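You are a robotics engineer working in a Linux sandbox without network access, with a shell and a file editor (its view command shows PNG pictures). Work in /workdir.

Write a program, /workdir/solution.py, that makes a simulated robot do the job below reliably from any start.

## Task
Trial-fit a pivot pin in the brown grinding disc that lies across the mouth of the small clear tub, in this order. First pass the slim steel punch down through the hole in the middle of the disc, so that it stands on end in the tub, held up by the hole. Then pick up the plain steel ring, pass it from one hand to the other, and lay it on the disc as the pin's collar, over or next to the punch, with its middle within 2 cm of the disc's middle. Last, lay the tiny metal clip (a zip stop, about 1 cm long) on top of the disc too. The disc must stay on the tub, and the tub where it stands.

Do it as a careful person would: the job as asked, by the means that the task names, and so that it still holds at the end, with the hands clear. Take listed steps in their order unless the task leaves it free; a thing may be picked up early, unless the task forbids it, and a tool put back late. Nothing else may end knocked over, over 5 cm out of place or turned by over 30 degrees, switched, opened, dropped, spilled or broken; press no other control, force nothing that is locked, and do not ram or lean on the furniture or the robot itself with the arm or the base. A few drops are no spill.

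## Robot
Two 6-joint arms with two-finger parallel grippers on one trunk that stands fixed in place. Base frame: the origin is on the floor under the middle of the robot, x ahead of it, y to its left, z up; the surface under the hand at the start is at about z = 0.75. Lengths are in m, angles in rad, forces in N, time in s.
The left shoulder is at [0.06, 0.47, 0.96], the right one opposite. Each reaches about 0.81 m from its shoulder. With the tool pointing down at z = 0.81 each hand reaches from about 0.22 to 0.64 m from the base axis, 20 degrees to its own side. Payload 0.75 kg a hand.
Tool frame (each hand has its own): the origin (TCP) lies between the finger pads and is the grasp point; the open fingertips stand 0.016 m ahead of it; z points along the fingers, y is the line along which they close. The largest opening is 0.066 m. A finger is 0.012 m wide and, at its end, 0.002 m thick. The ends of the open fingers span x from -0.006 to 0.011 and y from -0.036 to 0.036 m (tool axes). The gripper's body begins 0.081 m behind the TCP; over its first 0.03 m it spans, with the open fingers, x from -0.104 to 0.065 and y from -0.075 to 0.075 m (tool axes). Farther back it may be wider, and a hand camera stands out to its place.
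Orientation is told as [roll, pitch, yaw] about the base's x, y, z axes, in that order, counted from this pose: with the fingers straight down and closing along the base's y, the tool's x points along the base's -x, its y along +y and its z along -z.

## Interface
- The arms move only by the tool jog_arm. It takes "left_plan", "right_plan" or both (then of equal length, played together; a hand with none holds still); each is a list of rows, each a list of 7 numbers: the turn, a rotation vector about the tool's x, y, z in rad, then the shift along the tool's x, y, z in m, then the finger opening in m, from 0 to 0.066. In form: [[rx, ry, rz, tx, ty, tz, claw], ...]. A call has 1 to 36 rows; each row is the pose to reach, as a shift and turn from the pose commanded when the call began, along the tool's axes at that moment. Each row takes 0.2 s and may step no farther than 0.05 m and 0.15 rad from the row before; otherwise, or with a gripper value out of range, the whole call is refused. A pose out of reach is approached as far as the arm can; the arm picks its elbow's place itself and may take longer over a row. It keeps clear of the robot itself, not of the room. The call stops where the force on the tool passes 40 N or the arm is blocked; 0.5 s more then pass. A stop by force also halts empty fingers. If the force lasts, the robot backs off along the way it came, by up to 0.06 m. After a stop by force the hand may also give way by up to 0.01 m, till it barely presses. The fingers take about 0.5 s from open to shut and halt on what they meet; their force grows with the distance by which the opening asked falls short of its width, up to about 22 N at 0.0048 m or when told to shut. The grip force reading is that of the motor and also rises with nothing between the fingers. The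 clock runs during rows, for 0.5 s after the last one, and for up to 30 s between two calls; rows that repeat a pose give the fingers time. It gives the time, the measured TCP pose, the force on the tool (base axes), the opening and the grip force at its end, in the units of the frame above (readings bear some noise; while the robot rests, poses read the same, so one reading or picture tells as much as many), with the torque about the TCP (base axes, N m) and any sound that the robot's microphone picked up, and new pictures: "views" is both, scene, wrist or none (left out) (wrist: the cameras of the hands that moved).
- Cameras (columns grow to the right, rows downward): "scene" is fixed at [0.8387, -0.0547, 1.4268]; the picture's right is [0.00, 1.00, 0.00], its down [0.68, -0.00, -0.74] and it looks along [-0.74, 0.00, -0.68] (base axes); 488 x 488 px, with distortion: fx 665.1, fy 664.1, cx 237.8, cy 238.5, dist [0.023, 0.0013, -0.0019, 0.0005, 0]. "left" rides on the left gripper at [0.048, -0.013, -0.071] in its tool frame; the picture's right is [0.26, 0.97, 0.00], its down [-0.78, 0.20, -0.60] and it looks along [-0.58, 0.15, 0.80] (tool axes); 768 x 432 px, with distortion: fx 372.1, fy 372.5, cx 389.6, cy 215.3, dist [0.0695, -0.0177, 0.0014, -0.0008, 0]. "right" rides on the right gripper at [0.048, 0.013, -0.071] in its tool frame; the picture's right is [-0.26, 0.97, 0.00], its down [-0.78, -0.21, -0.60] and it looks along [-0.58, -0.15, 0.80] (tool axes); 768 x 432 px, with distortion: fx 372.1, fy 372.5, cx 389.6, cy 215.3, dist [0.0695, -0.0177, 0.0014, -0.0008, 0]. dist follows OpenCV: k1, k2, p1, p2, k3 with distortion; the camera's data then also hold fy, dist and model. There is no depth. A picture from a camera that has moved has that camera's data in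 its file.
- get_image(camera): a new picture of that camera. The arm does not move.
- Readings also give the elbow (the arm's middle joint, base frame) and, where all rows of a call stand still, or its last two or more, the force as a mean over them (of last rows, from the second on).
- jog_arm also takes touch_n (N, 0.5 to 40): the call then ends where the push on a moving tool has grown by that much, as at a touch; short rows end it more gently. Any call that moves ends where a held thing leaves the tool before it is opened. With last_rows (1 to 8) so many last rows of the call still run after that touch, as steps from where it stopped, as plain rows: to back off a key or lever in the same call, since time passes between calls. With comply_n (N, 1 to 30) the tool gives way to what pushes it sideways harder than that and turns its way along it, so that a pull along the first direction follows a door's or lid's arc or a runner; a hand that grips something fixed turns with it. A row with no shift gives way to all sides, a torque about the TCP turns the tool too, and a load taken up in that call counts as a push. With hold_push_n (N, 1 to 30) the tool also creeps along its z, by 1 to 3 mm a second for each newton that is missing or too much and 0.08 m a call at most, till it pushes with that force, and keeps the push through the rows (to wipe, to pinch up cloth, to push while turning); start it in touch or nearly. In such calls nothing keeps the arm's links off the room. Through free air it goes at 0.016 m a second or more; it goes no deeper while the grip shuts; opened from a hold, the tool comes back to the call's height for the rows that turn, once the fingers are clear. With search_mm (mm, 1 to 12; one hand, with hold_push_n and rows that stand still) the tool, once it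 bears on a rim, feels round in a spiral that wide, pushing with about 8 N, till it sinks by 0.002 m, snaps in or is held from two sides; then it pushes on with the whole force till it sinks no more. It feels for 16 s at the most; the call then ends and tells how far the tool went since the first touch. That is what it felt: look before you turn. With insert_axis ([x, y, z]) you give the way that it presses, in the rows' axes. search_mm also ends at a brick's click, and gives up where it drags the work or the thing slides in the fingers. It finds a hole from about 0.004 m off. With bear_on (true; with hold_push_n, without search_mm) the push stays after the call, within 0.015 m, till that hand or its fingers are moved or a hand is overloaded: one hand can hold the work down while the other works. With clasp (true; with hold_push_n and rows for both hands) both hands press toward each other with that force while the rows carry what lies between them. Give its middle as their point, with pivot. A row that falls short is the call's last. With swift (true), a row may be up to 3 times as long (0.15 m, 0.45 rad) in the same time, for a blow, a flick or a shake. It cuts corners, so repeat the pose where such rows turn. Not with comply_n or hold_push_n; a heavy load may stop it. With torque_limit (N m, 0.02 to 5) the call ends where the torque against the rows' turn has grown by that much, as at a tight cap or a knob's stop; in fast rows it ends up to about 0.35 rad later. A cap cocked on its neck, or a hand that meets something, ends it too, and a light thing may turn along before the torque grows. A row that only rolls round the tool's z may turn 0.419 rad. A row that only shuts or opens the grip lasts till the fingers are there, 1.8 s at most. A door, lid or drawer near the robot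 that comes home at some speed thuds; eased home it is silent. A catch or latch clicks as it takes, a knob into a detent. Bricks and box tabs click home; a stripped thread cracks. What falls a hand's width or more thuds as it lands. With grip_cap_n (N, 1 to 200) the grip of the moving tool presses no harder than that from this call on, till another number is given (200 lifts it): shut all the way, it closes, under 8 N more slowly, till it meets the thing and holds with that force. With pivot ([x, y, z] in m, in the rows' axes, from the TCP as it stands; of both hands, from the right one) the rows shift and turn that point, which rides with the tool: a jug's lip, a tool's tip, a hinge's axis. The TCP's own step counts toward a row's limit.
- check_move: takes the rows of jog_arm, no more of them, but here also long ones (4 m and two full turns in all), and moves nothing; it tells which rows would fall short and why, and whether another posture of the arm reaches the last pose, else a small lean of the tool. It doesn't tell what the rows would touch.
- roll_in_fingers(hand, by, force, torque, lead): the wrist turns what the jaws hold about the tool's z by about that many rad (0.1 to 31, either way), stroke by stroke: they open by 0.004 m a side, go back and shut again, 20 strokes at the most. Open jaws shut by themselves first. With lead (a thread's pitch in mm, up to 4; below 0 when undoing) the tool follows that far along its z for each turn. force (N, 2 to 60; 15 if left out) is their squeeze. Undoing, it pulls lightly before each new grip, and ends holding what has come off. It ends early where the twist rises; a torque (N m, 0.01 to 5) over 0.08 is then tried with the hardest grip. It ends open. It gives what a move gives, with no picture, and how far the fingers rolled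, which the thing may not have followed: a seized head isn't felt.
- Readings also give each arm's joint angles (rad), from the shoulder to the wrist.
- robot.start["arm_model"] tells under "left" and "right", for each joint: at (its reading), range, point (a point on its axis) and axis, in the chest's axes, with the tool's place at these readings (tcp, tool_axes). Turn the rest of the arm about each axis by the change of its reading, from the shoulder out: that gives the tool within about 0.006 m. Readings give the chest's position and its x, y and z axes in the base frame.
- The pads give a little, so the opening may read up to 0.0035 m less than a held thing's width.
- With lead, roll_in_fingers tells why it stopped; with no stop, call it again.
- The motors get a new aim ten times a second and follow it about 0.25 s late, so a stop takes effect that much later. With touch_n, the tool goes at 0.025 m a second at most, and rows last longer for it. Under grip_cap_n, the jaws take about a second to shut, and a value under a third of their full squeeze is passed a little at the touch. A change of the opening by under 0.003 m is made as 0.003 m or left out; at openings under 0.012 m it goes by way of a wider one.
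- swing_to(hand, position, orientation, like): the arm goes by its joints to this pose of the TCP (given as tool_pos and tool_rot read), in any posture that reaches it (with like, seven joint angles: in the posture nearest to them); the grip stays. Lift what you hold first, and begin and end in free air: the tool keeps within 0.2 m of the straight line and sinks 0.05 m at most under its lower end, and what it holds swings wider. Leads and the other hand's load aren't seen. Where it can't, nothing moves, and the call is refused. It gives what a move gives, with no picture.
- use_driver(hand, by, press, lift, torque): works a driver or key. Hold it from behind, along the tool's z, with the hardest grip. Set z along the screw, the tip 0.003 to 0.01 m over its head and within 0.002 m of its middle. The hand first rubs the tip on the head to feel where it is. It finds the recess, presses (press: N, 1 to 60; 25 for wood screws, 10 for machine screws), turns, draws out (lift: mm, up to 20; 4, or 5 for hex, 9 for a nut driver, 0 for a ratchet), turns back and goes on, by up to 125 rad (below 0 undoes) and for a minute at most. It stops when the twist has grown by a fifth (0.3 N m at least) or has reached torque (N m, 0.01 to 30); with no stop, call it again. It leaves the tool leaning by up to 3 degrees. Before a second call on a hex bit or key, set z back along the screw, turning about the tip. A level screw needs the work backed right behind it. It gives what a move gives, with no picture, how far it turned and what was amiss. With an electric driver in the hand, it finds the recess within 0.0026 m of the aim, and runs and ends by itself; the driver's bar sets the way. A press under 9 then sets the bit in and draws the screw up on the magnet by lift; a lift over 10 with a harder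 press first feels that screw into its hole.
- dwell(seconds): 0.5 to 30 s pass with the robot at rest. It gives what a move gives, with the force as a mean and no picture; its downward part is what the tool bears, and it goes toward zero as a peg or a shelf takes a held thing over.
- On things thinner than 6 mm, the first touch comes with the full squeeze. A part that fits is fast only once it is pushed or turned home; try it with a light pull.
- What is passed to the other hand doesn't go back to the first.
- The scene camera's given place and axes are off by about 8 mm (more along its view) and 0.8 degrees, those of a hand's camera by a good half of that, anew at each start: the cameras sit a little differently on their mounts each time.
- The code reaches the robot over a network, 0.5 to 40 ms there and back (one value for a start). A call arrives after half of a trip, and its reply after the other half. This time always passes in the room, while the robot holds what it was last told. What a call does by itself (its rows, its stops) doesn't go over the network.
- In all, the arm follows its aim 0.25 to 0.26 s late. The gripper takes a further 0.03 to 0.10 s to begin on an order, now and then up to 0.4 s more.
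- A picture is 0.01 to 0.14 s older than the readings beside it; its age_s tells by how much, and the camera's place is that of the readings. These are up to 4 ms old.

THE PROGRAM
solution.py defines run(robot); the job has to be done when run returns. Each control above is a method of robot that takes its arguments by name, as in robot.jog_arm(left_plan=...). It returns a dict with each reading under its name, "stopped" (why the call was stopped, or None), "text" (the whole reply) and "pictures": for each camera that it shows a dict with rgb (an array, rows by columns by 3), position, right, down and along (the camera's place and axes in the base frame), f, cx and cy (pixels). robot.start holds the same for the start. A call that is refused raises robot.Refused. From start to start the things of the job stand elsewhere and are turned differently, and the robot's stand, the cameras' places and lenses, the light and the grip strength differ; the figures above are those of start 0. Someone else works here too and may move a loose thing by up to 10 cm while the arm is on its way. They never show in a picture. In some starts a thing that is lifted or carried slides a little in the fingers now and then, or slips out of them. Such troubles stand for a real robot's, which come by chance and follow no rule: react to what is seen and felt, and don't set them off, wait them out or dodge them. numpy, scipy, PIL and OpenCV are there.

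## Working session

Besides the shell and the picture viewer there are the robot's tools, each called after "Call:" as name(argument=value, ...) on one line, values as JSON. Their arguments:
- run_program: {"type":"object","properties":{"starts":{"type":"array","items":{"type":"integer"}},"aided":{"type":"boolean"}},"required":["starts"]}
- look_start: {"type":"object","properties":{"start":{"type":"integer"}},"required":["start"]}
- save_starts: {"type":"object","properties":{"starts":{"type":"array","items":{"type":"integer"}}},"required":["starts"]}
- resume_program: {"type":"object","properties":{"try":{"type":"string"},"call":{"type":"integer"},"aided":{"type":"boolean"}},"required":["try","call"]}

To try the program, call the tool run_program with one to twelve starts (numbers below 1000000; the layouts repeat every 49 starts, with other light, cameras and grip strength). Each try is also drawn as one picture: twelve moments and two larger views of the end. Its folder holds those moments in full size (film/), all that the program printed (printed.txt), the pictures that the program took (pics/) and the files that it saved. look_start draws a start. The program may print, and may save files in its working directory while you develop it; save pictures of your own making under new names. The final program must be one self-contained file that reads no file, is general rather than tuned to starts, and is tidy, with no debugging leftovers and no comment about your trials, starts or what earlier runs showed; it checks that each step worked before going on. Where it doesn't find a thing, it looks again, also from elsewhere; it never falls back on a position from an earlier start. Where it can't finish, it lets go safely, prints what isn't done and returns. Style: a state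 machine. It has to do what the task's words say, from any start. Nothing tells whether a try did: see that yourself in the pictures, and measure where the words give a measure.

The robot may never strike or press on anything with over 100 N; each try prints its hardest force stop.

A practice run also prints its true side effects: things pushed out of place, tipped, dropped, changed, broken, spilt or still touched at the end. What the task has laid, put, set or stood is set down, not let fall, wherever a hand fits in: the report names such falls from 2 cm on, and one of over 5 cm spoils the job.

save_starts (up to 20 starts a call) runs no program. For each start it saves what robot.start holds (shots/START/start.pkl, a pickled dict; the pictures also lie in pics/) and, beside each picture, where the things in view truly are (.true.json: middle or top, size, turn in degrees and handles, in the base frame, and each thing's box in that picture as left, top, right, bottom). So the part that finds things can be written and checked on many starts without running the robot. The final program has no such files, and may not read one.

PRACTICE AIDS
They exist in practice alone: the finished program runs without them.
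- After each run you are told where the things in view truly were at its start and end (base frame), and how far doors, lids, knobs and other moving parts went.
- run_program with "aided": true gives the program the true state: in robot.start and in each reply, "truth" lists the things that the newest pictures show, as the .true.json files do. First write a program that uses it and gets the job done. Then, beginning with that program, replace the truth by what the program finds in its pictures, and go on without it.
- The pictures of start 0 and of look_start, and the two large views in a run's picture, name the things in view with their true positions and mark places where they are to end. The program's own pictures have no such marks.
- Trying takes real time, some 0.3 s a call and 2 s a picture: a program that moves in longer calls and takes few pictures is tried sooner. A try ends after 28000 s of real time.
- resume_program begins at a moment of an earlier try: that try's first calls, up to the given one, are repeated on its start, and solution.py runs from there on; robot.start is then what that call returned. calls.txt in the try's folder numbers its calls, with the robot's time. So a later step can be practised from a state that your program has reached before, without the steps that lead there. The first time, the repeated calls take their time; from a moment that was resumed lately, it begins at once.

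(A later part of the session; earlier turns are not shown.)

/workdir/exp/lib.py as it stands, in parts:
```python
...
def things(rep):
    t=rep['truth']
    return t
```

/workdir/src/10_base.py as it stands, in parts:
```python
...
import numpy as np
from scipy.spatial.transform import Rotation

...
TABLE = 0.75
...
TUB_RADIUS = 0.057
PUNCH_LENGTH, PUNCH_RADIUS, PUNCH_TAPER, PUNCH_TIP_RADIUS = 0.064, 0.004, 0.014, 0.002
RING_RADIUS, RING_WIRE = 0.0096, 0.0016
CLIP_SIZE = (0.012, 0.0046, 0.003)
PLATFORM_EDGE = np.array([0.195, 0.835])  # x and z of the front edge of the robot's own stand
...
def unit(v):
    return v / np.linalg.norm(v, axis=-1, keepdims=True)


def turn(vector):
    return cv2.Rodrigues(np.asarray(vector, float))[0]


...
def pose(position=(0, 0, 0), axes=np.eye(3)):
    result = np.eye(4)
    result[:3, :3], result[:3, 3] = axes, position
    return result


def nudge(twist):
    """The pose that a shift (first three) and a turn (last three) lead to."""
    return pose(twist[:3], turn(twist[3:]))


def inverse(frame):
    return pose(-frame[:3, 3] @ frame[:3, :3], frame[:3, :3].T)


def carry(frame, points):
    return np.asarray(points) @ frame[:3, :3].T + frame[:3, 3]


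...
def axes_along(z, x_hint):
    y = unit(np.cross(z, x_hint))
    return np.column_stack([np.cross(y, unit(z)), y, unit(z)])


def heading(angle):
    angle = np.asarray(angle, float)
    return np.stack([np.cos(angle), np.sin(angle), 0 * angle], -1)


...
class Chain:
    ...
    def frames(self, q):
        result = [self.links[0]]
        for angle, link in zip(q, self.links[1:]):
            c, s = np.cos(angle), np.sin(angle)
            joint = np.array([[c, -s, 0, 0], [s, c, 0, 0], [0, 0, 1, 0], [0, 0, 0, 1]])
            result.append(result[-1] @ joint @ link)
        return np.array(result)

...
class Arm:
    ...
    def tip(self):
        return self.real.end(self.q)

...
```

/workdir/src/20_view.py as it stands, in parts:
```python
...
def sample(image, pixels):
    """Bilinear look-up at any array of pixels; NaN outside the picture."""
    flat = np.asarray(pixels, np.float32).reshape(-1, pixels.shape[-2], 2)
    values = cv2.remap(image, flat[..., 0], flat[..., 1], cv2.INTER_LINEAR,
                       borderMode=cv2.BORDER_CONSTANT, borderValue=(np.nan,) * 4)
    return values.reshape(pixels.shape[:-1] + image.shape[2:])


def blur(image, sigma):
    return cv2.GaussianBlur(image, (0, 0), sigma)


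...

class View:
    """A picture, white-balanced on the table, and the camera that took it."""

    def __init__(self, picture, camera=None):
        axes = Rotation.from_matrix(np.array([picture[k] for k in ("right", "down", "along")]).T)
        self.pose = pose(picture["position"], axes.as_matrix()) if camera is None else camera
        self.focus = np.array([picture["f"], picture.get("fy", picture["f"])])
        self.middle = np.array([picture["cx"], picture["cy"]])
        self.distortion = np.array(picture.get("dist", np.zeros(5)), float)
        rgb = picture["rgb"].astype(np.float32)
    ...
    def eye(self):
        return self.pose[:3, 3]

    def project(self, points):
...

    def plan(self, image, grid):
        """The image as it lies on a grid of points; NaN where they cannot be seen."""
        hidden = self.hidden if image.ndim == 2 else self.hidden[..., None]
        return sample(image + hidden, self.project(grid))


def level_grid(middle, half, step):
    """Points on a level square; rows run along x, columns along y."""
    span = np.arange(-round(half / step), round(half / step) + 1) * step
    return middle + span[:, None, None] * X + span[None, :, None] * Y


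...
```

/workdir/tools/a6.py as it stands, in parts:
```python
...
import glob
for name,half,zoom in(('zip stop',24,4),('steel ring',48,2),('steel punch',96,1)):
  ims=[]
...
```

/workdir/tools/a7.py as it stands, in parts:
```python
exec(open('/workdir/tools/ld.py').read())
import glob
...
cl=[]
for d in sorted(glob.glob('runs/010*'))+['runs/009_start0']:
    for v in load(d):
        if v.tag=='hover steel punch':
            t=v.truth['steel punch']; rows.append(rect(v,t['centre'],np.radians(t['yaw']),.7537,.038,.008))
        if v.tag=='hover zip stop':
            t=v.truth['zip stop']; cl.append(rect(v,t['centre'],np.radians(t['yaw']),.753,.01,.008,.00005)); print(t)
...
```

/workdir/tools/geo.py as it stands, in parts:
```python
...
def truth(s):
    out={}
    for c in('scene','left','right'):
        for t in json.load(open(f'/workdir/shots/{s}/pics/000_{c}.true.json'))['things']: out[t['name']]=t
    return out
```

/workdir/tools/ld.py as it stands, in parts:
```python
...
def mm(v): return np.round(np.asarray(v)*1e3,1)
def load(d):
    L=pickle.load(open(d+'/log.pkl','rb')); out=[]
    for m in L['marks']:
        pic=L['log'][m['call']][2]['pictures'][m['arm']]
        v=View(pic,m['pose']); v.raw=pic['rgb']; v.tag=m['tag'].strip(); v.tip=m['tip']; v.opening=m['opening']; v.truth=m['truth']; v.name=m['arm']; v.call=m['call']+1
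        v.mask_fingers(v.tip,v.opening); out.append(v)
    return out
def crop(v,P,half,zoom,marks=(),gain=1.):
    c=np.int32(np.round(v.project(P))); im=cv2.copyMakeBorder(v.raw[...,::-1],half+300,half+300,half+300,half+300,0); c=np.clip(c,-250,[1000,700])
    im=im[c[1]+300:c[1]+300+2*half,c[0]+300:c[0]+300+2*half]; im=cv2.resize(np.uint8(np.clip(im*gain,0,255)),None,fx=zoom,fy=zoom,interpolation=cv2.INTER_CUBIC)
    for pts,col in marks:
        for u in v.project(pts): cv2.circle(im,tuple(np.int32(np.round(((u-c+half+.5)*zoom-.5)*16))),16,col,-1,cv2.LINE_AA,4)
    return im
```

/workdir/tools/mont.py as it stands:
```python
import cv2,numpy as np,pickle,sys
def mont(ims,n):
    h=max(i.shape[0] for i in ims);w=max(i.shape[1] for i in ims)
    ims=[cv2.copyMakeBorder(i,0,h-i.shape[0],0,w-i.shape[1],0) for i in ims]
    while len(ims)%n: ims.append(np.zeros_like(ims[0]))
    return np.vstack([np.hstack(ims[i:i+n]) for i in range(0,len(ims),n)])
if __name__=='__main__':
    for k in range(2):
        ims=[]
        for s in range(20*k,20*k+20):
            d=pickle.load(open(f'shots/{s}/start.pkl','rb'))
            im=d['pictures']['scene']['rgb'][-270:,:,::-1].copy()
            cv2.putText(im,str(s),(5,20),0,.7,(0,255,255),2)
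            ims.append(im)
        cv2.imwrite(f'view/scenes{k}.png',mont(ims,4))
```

View /workdir/view/m.png

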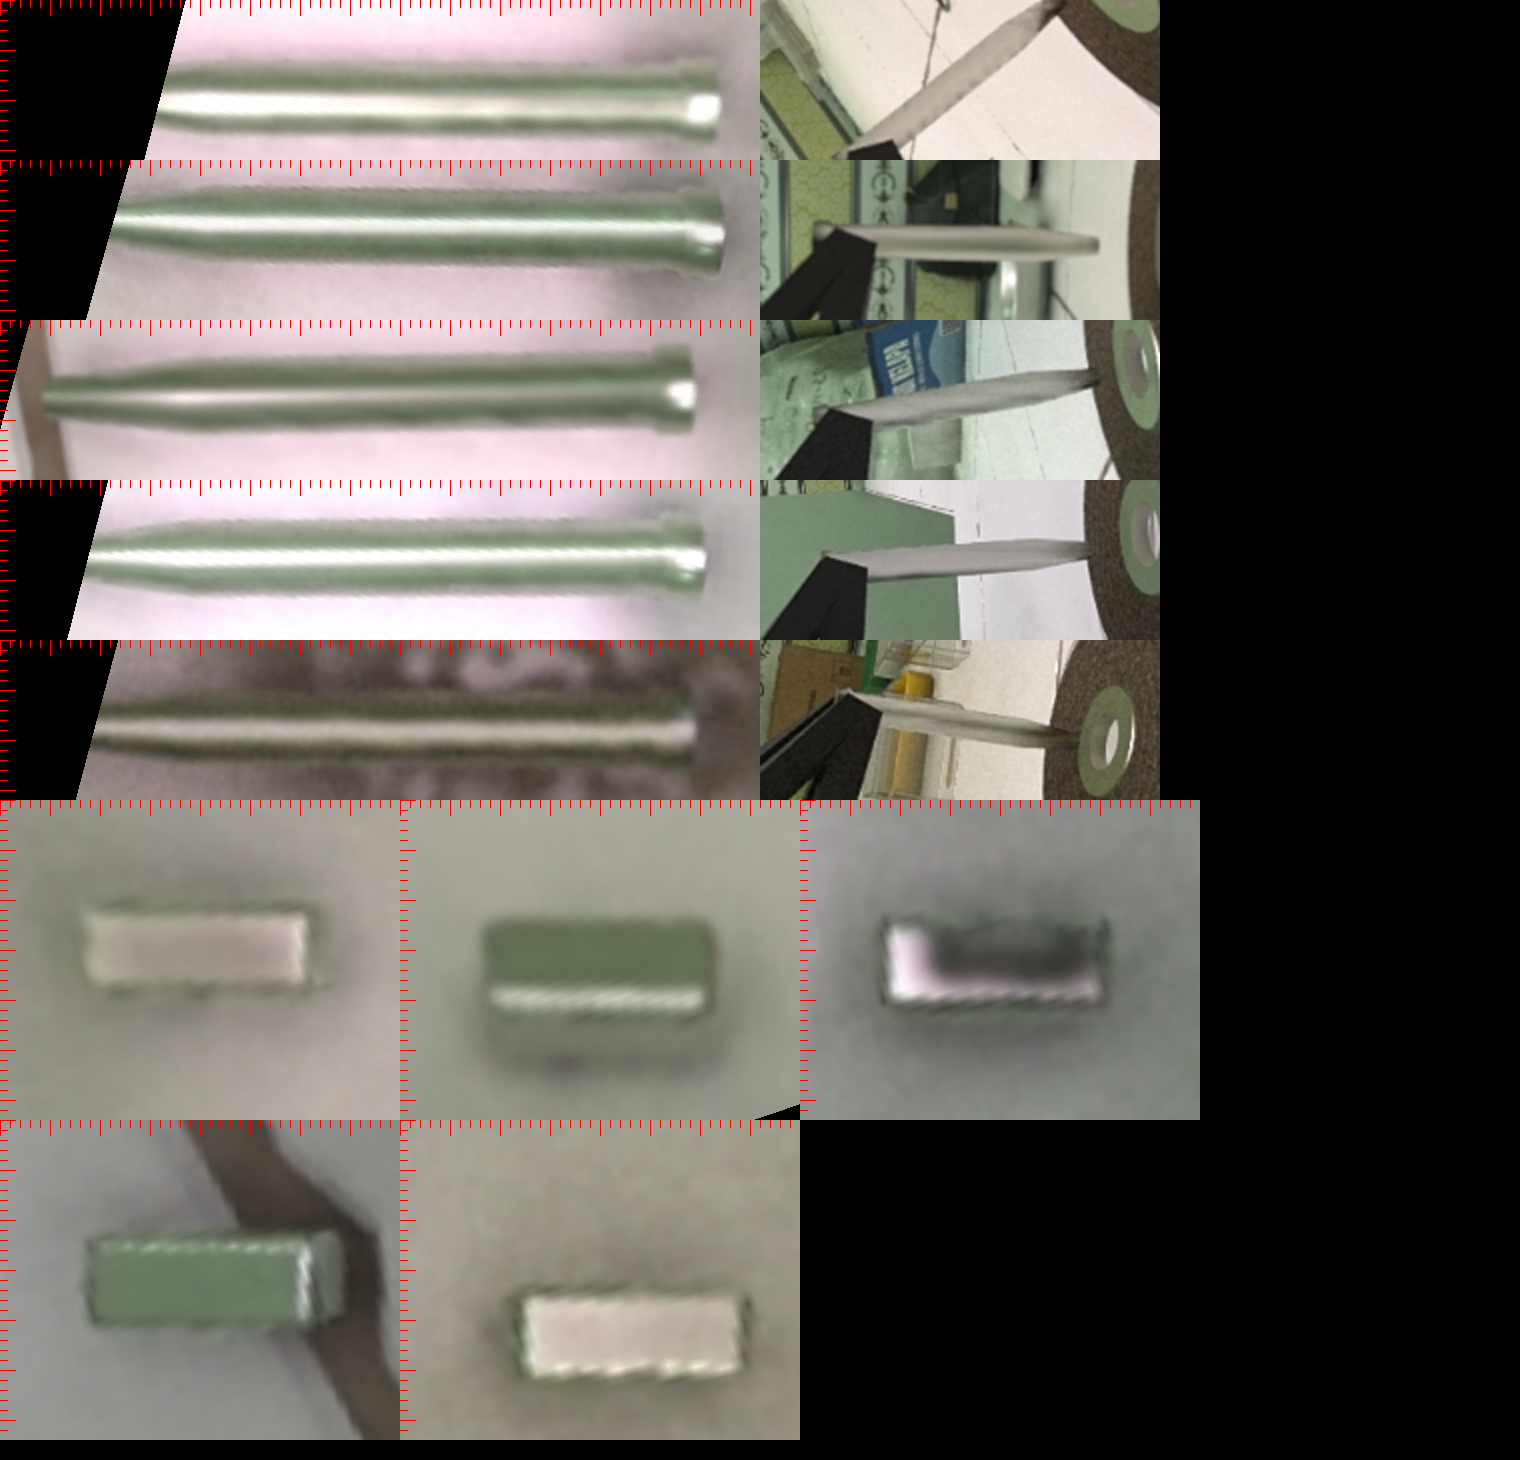

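```bash
cd /workdir; python3 - <<'EOF'
p='/workdir/src/10_base.py'; s=open(p).read()
s=s.replace("PUNCH_LENGTH, PUNCH_RADIUS, PUNCH_TAPER, PUNCH_TIP_RADIUS = 0.064, 0.004, 0.014, 0.002","PUNCH_LENGTH, PUNCH_RADIUS = 0.064, 0.0035\nPUNCH_PROFILE = ([-0.032, -0.029, -0.027, 0.017, 0.032], [0.0041, 0.0041, 0.0035, 0.0035, 0.0017])")
s=s.replace("CLIP_SIZE = (0.012, 0.0046, 0.003)","CLIP_LENGTH, CLIP_WIDTH, CLIP_HEIGHT = 0.0112, 0.0044, 0.003")
open(p,'w').write(s)
p='/workdir/src/20_view.py'; s=open(p).read()
s=s.replace('''class View:
''','''def edge_field(rgb, bare=False):
    """Each pixel's edge direction as a doubled angle, near unit length on any clear edge.

    With `bare`, edges that get browner as they get darker (joints and stains) are left out.
    """
    grey = rgb.mean(-1)
    level = blur(grey, 4) + 0.15
    down, across = (slope / level for slope in np.gradient(blur(grey, 0.7)))
    power = blur(down ** 2 + across ** 2, 0.7)
    field = blur(np.dstack([across ** 2 - down ** 2, 2 * across * down]), 0.7)
    faint = max(4 * np.nanmedian(power), 0.012 ** 2)
    field /= -(power + faint)[..., None]
    if bare:
        redder = np.gradient(blur((rgb[..., 0] - rgb[..., 1]) / (grey + 0.1), 1.0))
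        trend = blur(redder[0] * down + redder[1] * across, 1.5) / blur(power + faint, 1.5)
        field *= np.clip(1.3 + trend / 0.08, 0, 1)[..., None]
    return field


class View:
''')
open(p,'w').write(s)
EOF
cat > src/25_shapes.py <<'EOF'


# --------------------------------------------------------------------------
# Finding the steel things. They mirror their surroundings, so only the run of their edges is matched.

class Shape:
    """Marks on and around a thing's outline, in its own frame.

    A mark lies beside a point of a stroke, by its offset, as seen from the camera. An edge
    along the stroke counts for the thing at marks on the outline and against it at those outside.
    """

    def __init__(self, name, height, yaws, strokes):
        self.name, self.height, self.yaws = name, height, yaws
        parts = []
        for points, tangents, offsets, weight in strokes:
            for offset in offsets:
                share = weight / len(points) / len(offsets)
                parts.append(np.column_stack([points, np.broadcast_to(tangents, points.shape),
                                              np.broadcast_to(offset, len(points)), np.full(len(points), share)]))
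        marks = np.vstack(parts)
        self.points, self.tangents, self.offsets, self.weights = marks[:, :3], marks[:, 3:6], marks[:, 6], marks[:, 7]

    def marks(self, frames, eye):
        axes = frames[:, :3, :3].transpose(0, 2, 1)
        points, tangents = self.points @ axes + frames[:, None, :3, 3], self.tangents @ axes
        return points + self.offsets[:, None] * unit(np.cross(tangents, points - eye)), tangents

    def scores(self, view, field, frames):
        """How well each of the frames explains the picture: about 1 at best, 0 by chance."""
        points, tangents = self.marks(frames, view.eye)
        pixels = view.project(points)
        run = unit(view.project(points + 1e-4 * tangents) - pixels)
        edges = sample(field + view.hidden[..., None], pixels)
        match = edges[..., 0] * (run[..., 0] ** 2 - run[..., 1] ** 2) + edges[..., 1] * 2 * run[..., 0] * run[..., 1]
        return np.nan_to_num(np.where(self.weights < 0, np.maximum(match, 0), match)) @ self.weights

    def refine(self, view, field, frame, spread, count=1500):
        """The best frame within `spread` (shifts and turns in its own axes) and its score."""
        chance, spread, best = np.random.default_rng(0), np.array(spread, float), np.zeros((1, 6))
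        for shrink, keep in ((1, 12), (0.25, 6), (0.1, 3), (0.04, 1)):
            twists = best[np.arange(count) % len(best)] + chance.uniform(-1, 1, (count, 6)) * spread * shrink
            twists[:len(best)] = best
            moves = np.tile(np.eye(4), (count, 1, 1))
            moves[:, :3, 3], moves[:, :3, :3] = twists[:, :3], Rotation.from_rotvec(twists[:, 3:]).as_matrix()
            scores = self.scores(view, field, frame @ moves)
            best, count = twists[np.argsort(-scores)[:keep]], 300
        return frame @ nudge(best[0]), scores.max()

    def candidates(self, view, middle, half, count=4):
        """The likeliest frames of the thing lying level near a point, best first, with scores."""
        step = 0.0007
        grid = level_grid(middle + self.height * Z, half + 0.04, step)
        field = np.nan_to_num(edge_field(view.plan(view.rgb, grid), bare=True))
        field = blur(field, 0.7) @ np.array([1, 1j], np.complex64)
        spectrum, best, turns = fft.fft2(field), np.full(field.shape, -1.0), np.zeros(field.shape)
        for yaw in self.yaws:
            (points,), (tangents,) = self.marks(pose(axes=turn(yaw * Z))[None], Z)
            kernel = np.zeros(field.shape, np.complex64)
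            np.add.at(kernel, tuple(np.round(points[:, :2] / step).astype(int).T),
                      self.weights * (tangents[:, 1] + 1j * tangents[:, 0]) ** 2)
            score = fft.ifft2(spectrum * fft.fft2(kernel).conj()).real
            turns, best = np.where(score > best, yaw, turns), np.maximum(score, best)
        found, field = [], edge_field(view.rgb, bare=True)
        for _ in range(count):
            peak = np.unravel_index(best.argmax(), best.shape)
            best[np.linalg.norm(grid - grid[peak], axis=-1) < 0.012] = -1
            found.append(max((self.refine(view, field, pose(grid[peak], turn((turns[peak] + flip) * Z)),
                                          [0.003, 0.002, 0, 0, 0, 0.12], 500)
                              for flip in (0, np.pi)), key=lambda fit: fit[1]))
        return sorted(found, key=lambda fit: -fit[1])


def punch_shape():
    """Its x runs from the head to the tip."""
    half, clear = PUNCH_LENGTH / 2, 0.002
    along = np.linspace(-half + 0.001, half - 0.001, 32)
    axis, radius = along[:, None] * X, np.interp(along, *PUNCH_PROFILE)
    beyond = np.r_[np.linspace(-0.012, -0.003, 4) - half, np.linspace(0.003, 0.012, 4) + half][:, None] * X
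    ends = np.array([-half * X, half * X])
    return Shape("punch", PUNCH_RADIUS, np.radians(np.arange(0, 360, 6)), [
        (axis, X, [radius, -radius], 0.9),
        (axis, X, [radius + clear, -radius - clear], -0.6),
        (beyond, X, [-0.003, -0.0015, 0, 0.0015, 0.003], -0.4),
        (ends, Y, [0], 0.1)])


def ring_shape():
    """Its z is its axis."""
    outward = heading(np.linspace(0, 2 * np.pi, 36, endpoint=False))
    wire, along = RING_RADIUS * outward, np.cross(Z, outward)
    return Shape("ring", RING_WIRE, [0], [
        (wire, along, [RING_WIRE, -RING_WIRE], 1.0),
        (wire, along, [RING_WIRE + 0.002, -RING_WIRE - 0.002], -0.6)])


def clip_shape():
    """Its x runs along it; what shows is its flat top."""
    strokes, top = [], CLIP_HEIGHT / 2 * Z
    for along, across, length, width, weight in ((X, Y, CLIP_LENGTH, CLIP_WIDTH, 0.3),
                                                 (Y, X, CLIP_WIDTH, CLIP_LENGTH, 0.2)):
        for side in (-1, 1):
            edge = np.linspace(-0.42, 0.42, 7)[:, None] * length * along + side * width / 2 * across + top
            beyond = np.array([-0.005, -0.003, 0.003, 0.005])[:, None] * along
            strokes += [(edge, along, [0], weight),
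                        (edge + side * 0.0035 * across, along, [0], -0.6 * weight),
                        (edge[[0, 0, -1, -1]] + beyond, along, [0], -0.6 * weight)]
    return Shape("clip", CLIP_HEIGHT / 2, np.radians(np.arange(0, 180, 12)), strokes)


PUNCH, RING, CLIP = punch_shape(), ring_shape(), clip_shape()
EOF
sed -i 's/^from scipy.spatial.transform import Rotation/from scipy import fft\nfrom scipy.spatial.transform import Rotation/' src/10_base.py
cat > tools/t_det.py <<'EOF'
exec(open('/workdir/tools/ld.py').read())
import glob
NAMES={'steel punch':PUNCH,'steel ring':RING,'zip stop':CLIP}
ims=[]; R={n:[] for n in NAMES}; t0=time.time(); nv=0
for d in sorted(sum([glob.glob(a) for a in sys.argv[1:]],[])):
    V=load(d); T={}
    for v in V:
        for n,t in v.truth.items(): T.setdefault(n,t)
    for v in V:
        if not(v.tag=='survey' or v.tag.startswith('hover')): continue
        for n,sh in NAMES.items():
            if v.tag.startswith('hover') and v.tag[6:]!=n: continue
            if v.tag=='survey' and (v.name=='right')!=(sh is CLIP): continue
            t=T[n]; P=np.array(t['centre']); ray=v.pose[:3,2]-.15*v.pose[:3,1]; mid=v.eye+ray*(TABLE-v.eye[2])/ray[2]
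            if v.tag!='survey': mid=np.r_[P[:2],TABLE]
            F=sh.candidates(v,mid,.17 if v.tag=='survey' else .04); nv+=1
            vis=np.isfinite(v.plan(v.hidden,(P+heading(np.arange(4)*1.57)*(.03 if sh is PUNCH else .012))[None])).all() and np.abs(P-mid)[:2].max()<.17
            tr=[f for f in F if np.linalg.norm(f[0][:2,3]-P[:2])<.008]; fa=[f for f in F if np.linalg.norm(f[0][:2,3]-P[:2])>=.008]
            if vis or tr:
                e=''
                if tr:
                    f=tr[0][0]; a=np.degrees(np.arctan2(f[1,0],f[0,0]))-t['yaw']; a=(a%360-180) if sh is PUNCH else (a+90)%180-90
                    e=f'{tr[0][1]:.2f} {mm(f[:2,3]-P[:2])} {a if sh is not RING else 0:.0f}'
                R[n].append(f'{d[-2:]}{v.tag[0]}{np.linalg.norm(P-v.eye)*100:.0f}: {e or "MISS"}')
            if fa and fa[0][1]>.3:
                im=crop(v,fa[0][0][:3,3],40,2); cv2.putText(im,f'{sh.name} {fa[0][1]:.2f}',(2,12),0,.45,(0,0,255),1); ims.append((fa[0][1],im))
for n in R: print(n,' | '.join(R[n]))
print('time/view',(time.time()-t0)/nv)
ims=[i for s,i in sorted(ims,key=lambda a:-a[0])][:24]
if ims: cv2.imwrite('view/m.png',mont(ims,8))
EOF
python3 tools/t_det.py 'runs/010*' 'runs/009*'
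```

```text
steel punch t0h15: 0.42 [2.9 1.6] -2 | t2s29: 0.54 [0.8 0.7] 1 | t2s36: 0.49 [-4.2  1.5] 2 | t2h14: 0.62 [-1.   4.5] -179 | 23s33: 0.44 [ 0.  -1.2] -0 | 23s30: 0.45 [-0.4 -1.4] 1 | 23s43: 0.41 [ 2.2 -2.3] -1 | 23s29: 0.44 [-1.  -0.3] 1 | 23s35: 0.46 [-2.7  4. ] 177 | 23h14: 0.69 [-3.1  0.3] -178 | 30s37: 0.39 [ 3. -1.] -0 | 30s46: 0.40 [ 3.7 -0.6] 1 | 30s33: 0.46 [3.  0.2] -1 | 30h16: 0.68 [ 0.8 -0.9] -1 | t5s29: 0.58 [1.9 0. ] -0 | t5s37: 0.47 [ 5.  -1.6] -1 | t5h16: 0.74 [-1. -0.] -179
steel ring t0h14: 0.58 [-0.6 -1. ] 0 | t2s31: 0.35 [-2.2  0.2] 0 | t2h14: 0.49 [0.4 0.2] 0 | 23s29: 0.51 [-1.2  1.5] 0 | 23s35: 0.46 [-1.   4.3] 0 | 23s32: 0.45 [-0.5  0.6] 0 | 23h14: 0.49 [0.1 1.3] 0 | 30s40: 0.28 [2.  0.8] 0 | 30s31: 0.42 [ 1.4 -2. ] 0 | 30s36: 0.43 [ 3.  -1.2] 0 | 30h14: 0.58 [ 2.9 -1. ] 0 | t5s29: 0.47 [ 2.1 -0.3] 0 | t5s41: 0.45 [-1.  -2.8] 0 | t5s32: 0.39 [-0.2  2.3] 0 | t5s35: 0.42 [ 3.5 -0.2] 0 | t5s46: 0.38 [-2.5 -3.1] 0 | t5h15: 0.58 [ 0.5 -2.1] 0
zip stop t0h16: 0.70 [-3.1 -1. ] -0 | t2s32: 0.29 [-1.3 -0.5] -2 | t2s23: MISS | t2s26: 0.53 [-1.2 -0. ] -0 | t2s23: 0.47 [-0.   0.1] -5 | t2h15: 0.50 [ 0.  -0.1] -4 | 23s36: 0.22 [2.9 0.3] -10 | 23s30: 0.25 [0.1 0.1] -4 | 23s30: 0.31 [ 0.2 -0.3] 0 | 30s33: 0.29 [-0.  -0.1] -1 | 30s23: 0.70 [0.1 0.3] 1 | 30s27: MISS | 30s38: 0.30 [5.6 1.5] -7 | 30s23: 0.56 [-0.2  0.4] 5 | 30h15: 0.54 [0.  0.1] -2 | t5s34: 0.46 [2.4 0.5] 1 | t5s38: 0.43 [2.5 0.3] -5 | t5s25: 0.35 [ 1.8 -1.9] 21 | t5h14: MISS
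time/view 0.8230719846837661
```

View /workdir/view/m.png

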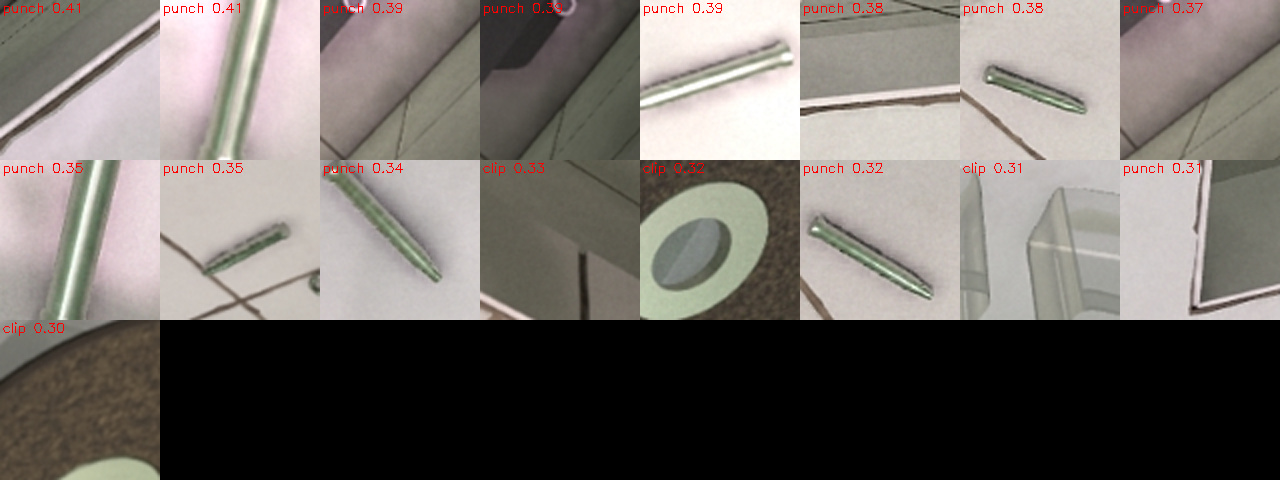

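```bash
cd /workdir; cat > tools/a8.py <<'EOF'
exec(open('/workdir/tools/ld.py').read())
import glob,copy
ims=[]
for d,tag,name,k,half in(('010_start2','survey','zip stop',1,24),('010_start5','hover zip stop','zip stop',0,32),('010_start30','survey','zip stop',2,24),('010_start23','survey','zip stop',1,24),('010_start2','survey','steel ring',0,32),('010_start2','hover steel ring','steel ring',0,48),('009_start0','hover steel punch','steel punch',0,96),('010_start30','survey','steel punch',0,48)):
    V=[v for v in load('runs/'+d) if v.tag==tag and name in v.truth and np.isfinite(v.plan(v.hidden,np.array(v.truth[name]['centre'])[None,None])).all() and np.linalg.norm(v.truth[name]['centre']-v.eye)<.36]
    v=V[k]; P=np.array(v.truth[name]['centre']); z=192//2//half
    ims.append(crop(v,P,half,z))
    for bare in(False,True):
        f=edge_field(v.rgb,bare); w=copy.copy(v); hsv=np.dstack([(np.arctan2(f[...,1],f[...,0])/np.pi*90)%180,np.full(f.shape[:2],200),np.hypot(f[...,0],f[...,1])*255]).astype(np.uint8)
        w.raw=cv2.cvtColor(hsv,cv2.COLOR_HSV2RGB); ims.append(crop(w,P,half,z))
    c=(v.rgb[...,0]-v.rgb[...,1])/(v.rgb.mean(-1)+.1); w.raw=np.uint8(np.clip(128+blur(c,.7)*600,0,255))[...,None].repeat(3,2); ims.append(crop(w,P,half,z))
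cv2.imwrite('view/m.png',mont(ims,8))
EOF
python3 tools/a8.py
```

```text
(no output)
```

View /workdir/view/m.png

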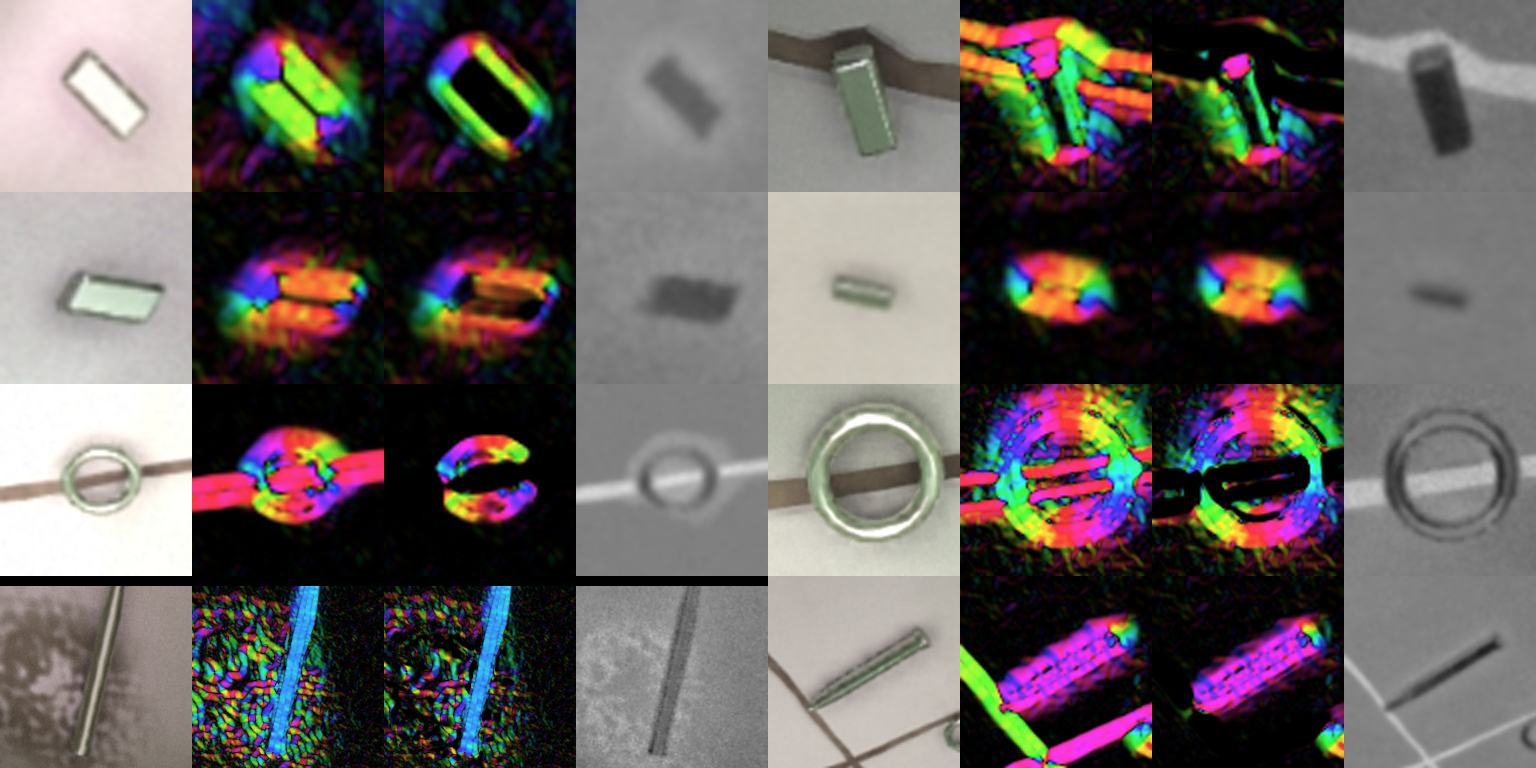

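```bash
cd /workdir; python3 - <<'EOF'
p='/workdir/src/20_view.py'; s=open(p).read()
a=s.index("def edge_field("); b=s.index("class View:")
s=s[:a]+'''def features(rgb, span):
    """Three channels: the edge direction as a doubled angle, and the green sheen of steel.

    With a `span` (pixels) the picture is taken to show the table: the sheen is measured against
    that much of it, and edges that get browner as they get darker (joints, stains) are left out.
    """
    grey = rgb.mean(-1)
    green = blur((rgb[..., 1] - rgb[..., 0]) / (grey + 0.1), 0.9)
    shade = np.array(np.gradient(blur(grey, 0.6))) / (blur(grey, 4) + 0.15)
    tint = np.array(np.gradient(green))
    down, across = np.stack([shade, 2.5 * tint], 1)
    power = blur((down ** 2 + across ** 2).sum(0), 0.6)
    edges = blur(np.dstack([(down ** 2 - across ** 2).sum(0), -2 * (across * down).sum(0)]), 0.6)
    edges /= (power + 0.4 * blur(power, 3) + max(3 * np.median(power), 0.015 ** 2))[..., None]
    if not span:
        return np.dstack([edges, 0 * green])
    table = cv2.medianBlur(np.uint8(np.clip(128 + 600 * green, 0, 255)), span | 1)
    sheen = (green - (table.astype(np.float32) - 128) / 600) / 0.04
    steely = np.clip(1 + blur(sheen, 1.2), 0, 1)
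    return np.dstack([edges * steely[..., None], np.clip(sheen, 0, 1)])


'''+s[b:]
open(p,'w').write(s)
EOF
cat > src/25_shapes.py <<'EOF'


# --------------------------------------------------------------------------
# Finding the steel things. They mirror the room, so their brightness tells nothing.

class Shape:
    """Marks on and around a thing, in its own frame, that are matched against a picture's features.

    A mark lies beside a point of a stroke, by its offset as seen from the camera. It weighs, for
    or against the thing, an edge that runs along the stroke and the sheen of steel.
    """

    def __init__(self, name, height, yaws, strokes):
        self.name, self.height, self.yaws = name, height, yaws
        marks = np.vstack([np.column_stack([points, np.broadcast_to(tangents, points.shape),
                                            np.broadcast_to(offset, len(points)),
                                            np.tile(weights, (len(points), 1)) / len(points) / len(offsets)])
                           for points, tangents, offsets, *weights in strokes for offset in offsets])
        self.points, self.tangents, self.offsets, self.by_edge, self.by_sheen = (
            marks[:, :3], marks[:, 3:6], marks[:, 6], marks[:, 7], marks[:, 8])

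    def marks(self, frames, eye):
        axes = frames[:, :3, :3].transpose(0, 2, 1)
        points, tangents = self.points @ axes + frames[:, None, :3, 3], self.tangents @ axes
        return points + self.offsets[:, None] * unit(np.cross(tangents, points - eye)), tangents

    def scores(self, view, field, frames):
        """How well each of the frames explains the picture: about 1 at best, 0 by chance."""
        points, tangents = self.marks(frames, view.eye)
        pixels = view.project(points)
        u, v = unit(view.project(points + 1e-4 * tangents) - pixels).transpose(2, 0, 1)
        seen = np.nan_to_num(sample(field, pixels))
        match = seen[..., 0] * (u * u - v * v) + seen[..., 1] * 2 * u * v
        return np.where(self.by_edge < 0, np.maximum(match, 0), match) @ self.by_edge + seen[..., 2] @ self.by_sheen

    def refine(self, view, field, frame, spread, count):
        """The best frame within `spread` (shifts and turns in its own axes) and its score."""
        chance, spread, best = np.random.default_rng(0), np.array(spread, float), np.zeros((1, 6))
        for shrink, keep in ((1, 12), (0.25, 6), (0.1, 3), (0.04, 1)):
            twists = best[np.arange(count) % len(best)] + chance.uniform(-1, 1, (count, 6)) * spread * shrink
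            twists[:len(best)] = best
            moves = np.tile(np.eye(4), (count, 1, 1))
            moves[:, :3, 3], moves[:, :3, :3] = twists[:, :3], Rotation.from_rotvec(twists[:, 3:]).as_matrix()
            scores = self.scores(view, field, frame @ moves)
            best, count = twists[np.argsort(-scores)[:keep]], max(count // 4, 120)
        return frame @ nudge(best[0]), scores.max()

    def candidates(self, view, middle, half, count=4):
        """The likeliest frames of the thing lying level near a point, best first, with scores."""
        step = 0.0008
        grid = level_grid(middle + self.height * Z, half + 0.04, step)
        rgb = view.plan(view.rgb, grid)
        unseen = np.isnan(rgb[..., :1])
        plan = blur(features(np.where(unseen, np.float32(1), rgb), 40), 0.7)
        plan *= 1 - cv2.dilate(np.uint8(unseen), np.ones((5, 5), np.uint8))[..., None]
        size = (fft.next_fast_len(len(plan)),) * 2
        spectrum, best, turns = fft.rfft2(plan.transpose(2, 0, 1), size), -np.ones(plan.shape[:2]), 0
        for yaw in self.yaws:
            (points,), (tangents,) = self.marks(pose(axes=turn(yaw * Z))[None], Z)
            v, u, _ = tangents.T
            kernel = np.zeros(size + (3,), np.float32)
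            np.add.at(kernel, tuple(np.round(points[:, :2] / step).astype(int).T),
                      np.c_[self.by_edge * (u * u - v * v), self.by_edge * 2 * u * v, self.by_sheen])
            score = fft.irfft2((spectrum * fft.rfft2(kernel.transpose(2, 0, 1)).conj()).sum(0), size)
            score = score[:len(plan), :len(plan)]
            turns, best = np.where(score > best, yaw, turns), np.maximum(score, best)
        found, field = [], view.features(round(0.03 * view.focus[0] / np.linalg.norm(middle - view.eye)))
        for _ in range(count):
            peak = np.unravel_index(best.argmax(), best.shape)
            best[np.linalg.norm(grid - grid[peak], axis=-1) < 0.012] = -1
            found.append(max((self.refine(view, field, pose(grid[peak], turn((turns[peak] + flip) * Z)),
                                          [0.004, 0.002, 0, 0, 0, 0.12], 400)
                              for flip in (0, np.pi)), key=lambda fit: fit[1]))
        return sorted(found, key=lambda fit: -fit[1])


def punch_shape():
    """Its x runs from the head to the tip."""
    half, clear = PUNCH_LENGTH / 2, 0.002
    along = np.linspace(-half + 0.001, half - 0.001, 32)
    axis, radius = along[:, None] * X, np.interp(along, *PUNCH_PROFILE)
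    ends = np.array([-half * X, half * X])
    beyond = np.vstack([ends * stretch for stretch in (1.07, 1.15, 1.25, 1.4)])
    return Shape("punch", PUNCH_RADIUS, np.radians(np.arange(0, 180, 6)), [
        (axis, X, [radius, -radius], 0.8, 0),
        (axis, X, [0.65 * radius, -0.65 * radius], 0, 0.5),
        (axis, X, [radius + clear, -radius - clear], -0.4, -0.4),
        (beyond, X, [-0.003, -0.001, 0.001, 0.003], -0.3, -0.3),
        (axis[-4:], X, [0.0033, -0.0033], -0.08, -0.08),
        (axis[:4], X, [0.0033, -0.0033], 0.04, 0.08),
        (ends, Y, [0], 0.08, 0)])


def ring_shape():
    """Its z is its axis."""
    outward = heading(np.linspace(0, 2 * np.pi, 36, endpoint=False))
    wire, along = RING_RADIUS * outward, np.cross(Z, outward)
    return Shape("ring", RING_WIRE, [0], [
        (wire, along, [RING_WIRE, -RING_WIRE], 1.0, 0),
        (wire, along, [0.001, -0.001], 0, 0.5),
        (wire, along, [RING_WIRE + 0.002, -RING_WIRE - 0.002], -0.4, -0.5)])


def clip_shape():
    """Its x runs along it; what shows is its flat top."""
    strokes, top = [], CLIP_HEIGHT / 2 * Z
    for along, across, length, width, weight in ((X, Y, CLIP_LENGTH, CLIP_WIDTH, 0.3),
                                                 (Y, X, CLIP_WIDTH, CLIP_LENGTH, 0.2)):
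        line = np.linspace(-0.42, 0.42, 7)[:, None] * length * along + top
        for out in (across, -across):
            edge = line + width / 2 * out
            beyond = edge[[0, 0, -1, -1]] + np.array([[-0.005], [-0.003], [0.003], [0.005]]) * along
            strokes += [(edge, along, [0], weight, 0),
                        (edge - 0.001 * out, along, [0], 0, 0.5 * weight),
                        (edge + 0.0035 * out, along, [0], -0.4 * weight, -0.4 * weight),
                        (beyond, along, [0], -0.6 * weight, -0.4 * weight)]
    return Shape("clip", CLIP_HEIGHT / 2, np.radians(np.arange(0, 180, 15)), strokes)


PUNCH, RING, CLIP = punch_shape(), ring_shape(), clip_shape()
EOF
python3 - <<'EOF'
p='/workdir/src/20_view.py'; s=open(p).read()
s=s.replace('''    def plan(self, image, grid):''','''    def features(self, span=0):
        return features(self.rgb, span) + self.hidden[..., None]

    def plan(self, image, grid):''')
open(p,'w').write(s)
p='/workdir/tools/t_det.py'; s=open(p).read()
s=s.replace("fa=[f for f in F if np.linalg.norm(f[0][:2,3]-P[:2])>=.008]","fa=[f for f in F if np.linalg.norm(f[0][:2,3]-P[:2])>=(.05 if sh is PUNCH else .012)]")
s=s.replace("{mm(f[:2,3]-P[:2])}","{np.linalg.norm(f[:2,3]-P[:2])*1e3:.0f}mm")
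open(p,'w').write(s)
EOF
python3 tools/t_det.py 'runs/010*' 'runs/009*'
```

```text
steel punch t0h15: 0.84 1mm 1 | t2s29: 0.76 1mm 0 | t2s36: MISS | t2s27: 1.06 2mm 0 | t2h14: 1.01 3mm 0 | 23s33: 0.95 0mm 1 | 23s30: 0.78 1mm -177 | 23s43: 0.85 2mm 1 | 23s29: 1.03 1mm 1 | 23s35: 0.83 3mm 1 | 23h14: 1.10 3mm 1 | 30s37: 0.93 3mm -1 | 30s30: 0.43 1mm -0 | 30s46: 0.88 4mm -1 | 30s33: 0.95 3mm -1 | 30h16: 1.19 2mm -1 | t5s29: 1.02 2mm -0 | t5s37: 0.91 3mm -0 | t5h16: 0.98 0mm -0
steel ring t0h14: 0.72 1mm 0 | t2s31: 0.60 2mm 0 | t2h14: 0.87 2mm 0 | 23s29: 0.97 3mm 0 | 23s35: 0.98 4mm 0 | 23s32: 0.95 2mm 0 | 23h14: 0.78 3mm 0 | 30s40: 0.75 2mm 0 | 30s31: 0.87 2mm 0 | 30s36: 0.82 2mm 0 | 30h14: 0.97 2mm 0 | t5s29: 0.95 1mm 0 | t5s41: 0.82 3mm 0 | t5s32: 1.00 2mm 0 | t5s35: 0.85 2mm 0 | t5s46: 0.71 2mm 0 | t5h15: 0.72 1mm 0
zip stop t0h16: 0.56 3mm 0 | t2s32: 0.89 1mm -2 | t2s23: 1.07 1mm 1 | t2s26: 1.04 1mm -0 | t2s23: 0.64 1mm -3 | t2h15: 0.41 0mm -3 | 23s36: 0.59 1mm -11 | 23s30: 0.89 0mm -1 | 23s30: 0.87 1mm 1 | 23h13: 0.97 0mm -2 | 30s33: 0.85 1mm -2 | 30s23: 0.79 0mm 0 | 30s27: 1.02 2mm 0 | 30s38: 0.74 1mm -1 | 30s23: 0.46 0mm 0 | 30h15: MISS | t5s34: 0.92 2mm 4 | t5s38: 0.84 1mm -3 | t5s25: 0.97 1mm 6 | t5h14: 1.11 0mm 2
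time/view 0.388815621768727
```

View /workdir/view/m.png

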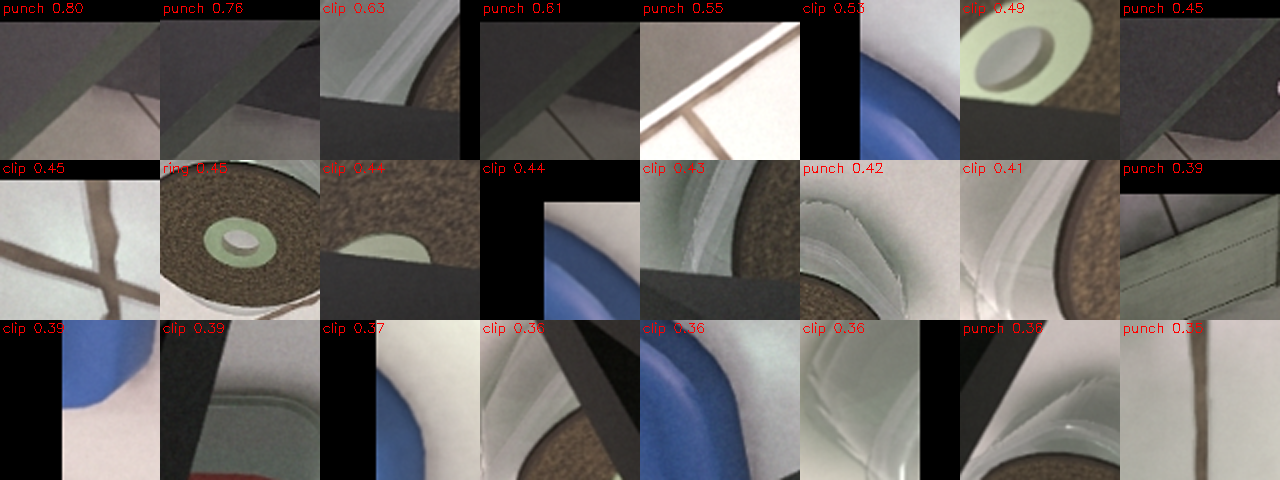

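```bash
cd /workdir
cat > tools/t_hand.py <<'EOF'
exec(open('/workdir/tools/ld.py').read())
import glob
ims=[]
def show(v,sh,f,s,half):
    (P,),_=sh.marks(f[None],v.eye); im=crop(v,f[:3,3],half,192//half//2*1 if half<96 else 1,[(P[sh.by_edge>0][::2],(0,0,255))],1.2); im=cv2.resize(im,(256,256)); cv2.putText(im,f'{v.tag} {s:.2f}',(2,12),0,.45,(0,255,255),1); ims.append(im)
for d in sorted(sum([glob.glob(a) for a in sys.argv[1:]],[])):
    V=load(d); o=d[-2:]+' '
    for v in V:
        if v.tag=='observe':
            P=np.array(v.truth['steel punch']['centre']); f0=pose(P+[.002,-.002,.003],axes_along(np.cross(unit(P-v.eye),Z),-Z)) 
            f,s=PUNCH.refine(v,v.features(),f0,[.012,0,.012,0,.3,0],3000); show(v,PUNCH,f,s,96); o+=f'obs {s:.2f} {mm(f[:3,3]-P)} '
        if v.tag in('facing','giver','taken','above','around') and 'steel ring' in v.truth and v.truth['steel ring']['centre'][2]>.81 and v.opening>.015:
            P=np.array(v.truth['steel ring']['centre']); f0=pose(P+[.002,-.002,.003],v.tip[:3,:3])
            own=v.tag in('giver','taken','above')
            if own: f0=v.tip@pose([0,0,-.003])
            f,s=RING.refine(v,v.features(),f0,[.008,.0005 if own else .008,.008,0 if own else .35,.6,0],4000); show(v,RING,f,s,48)
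            h=inverse(v.tip)@f; o+=f'| {v.tag} {s:.2f} {mm(carry(inverse(v.tip),f[:3,3])-carry(inverse(v.tip),P))} {np.degrees(np.arctan2(h[0,2],h[2,2])):.0f} '
    print(o)
cv2.imwrite('view/m.png',mont(ims,6))
EOF
python3 tools/t_hand.py 'runs/010*' 'runs/009*'
```

```text
t0 obs 0.29 [2.5 0.  0.2] | facing 0.63 [ 1.1  2.1 -1.9] 2 | giver 0.32 [ 1.8  1.6 -1.8] 0 | around 0.54 [-1.8  1.7  1.3] -5 | taken 0.48 [ 0.7  2.3 -1.2] 3 
t2 obs 0.45 [ 0.1 -1.7 -1.5] | facing 0.55 [ 2.9  1.5 -6.9] 22 | giver 0.45 [-1.   2.   3.4] 8 | around 0.54 [ 1.9  1.5 -2.3] 19 | taken 0.50 [-0.5  0.8  3.9] 15 | above 0.55 [-2.8 -0.   0.7] 16 
23 obs 0.42 [ 1.6  0.6 -1.5] | facing 0.58 [0.5 1.3 0. ] 17 | giver 0.46 [0.5 1.2 1. ] 7 | around 0.58 [-0.3  0.5  0.7] 19 | taken 0.49 [-0.8  0.1  2.9] 10 | above 0.51 [-1.2  0.1  1. ] 14 
30 obs 0.39 [-0.3 -0.8 -1.7] | facing 0.55 [0.  1.3 0.8] 9 | giver 0.52 [ 0.6  1.6 -1. ] 32 | around 0.49 [1.  0.8 0.7] 5 | taken 0.40 [1.3 1.2 0.7] 8 | above 0.44 [-1.7 -0.8  2.5] -4 
t5 obs 0.50 [ 0.6 -2.2  1.2] | facing 0.61 [ 0.6  0.5 -1.9] 25 | giver 0.48 [ 2.9  1.3 -5.2] 10 | around 0.54 [ 1.   0.1 -0.9] 24 | taken 0.49 [-0.3 -0.9  3.7] 20 | above 0.57 [-1.6 -0.5  0.8] 21 
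```

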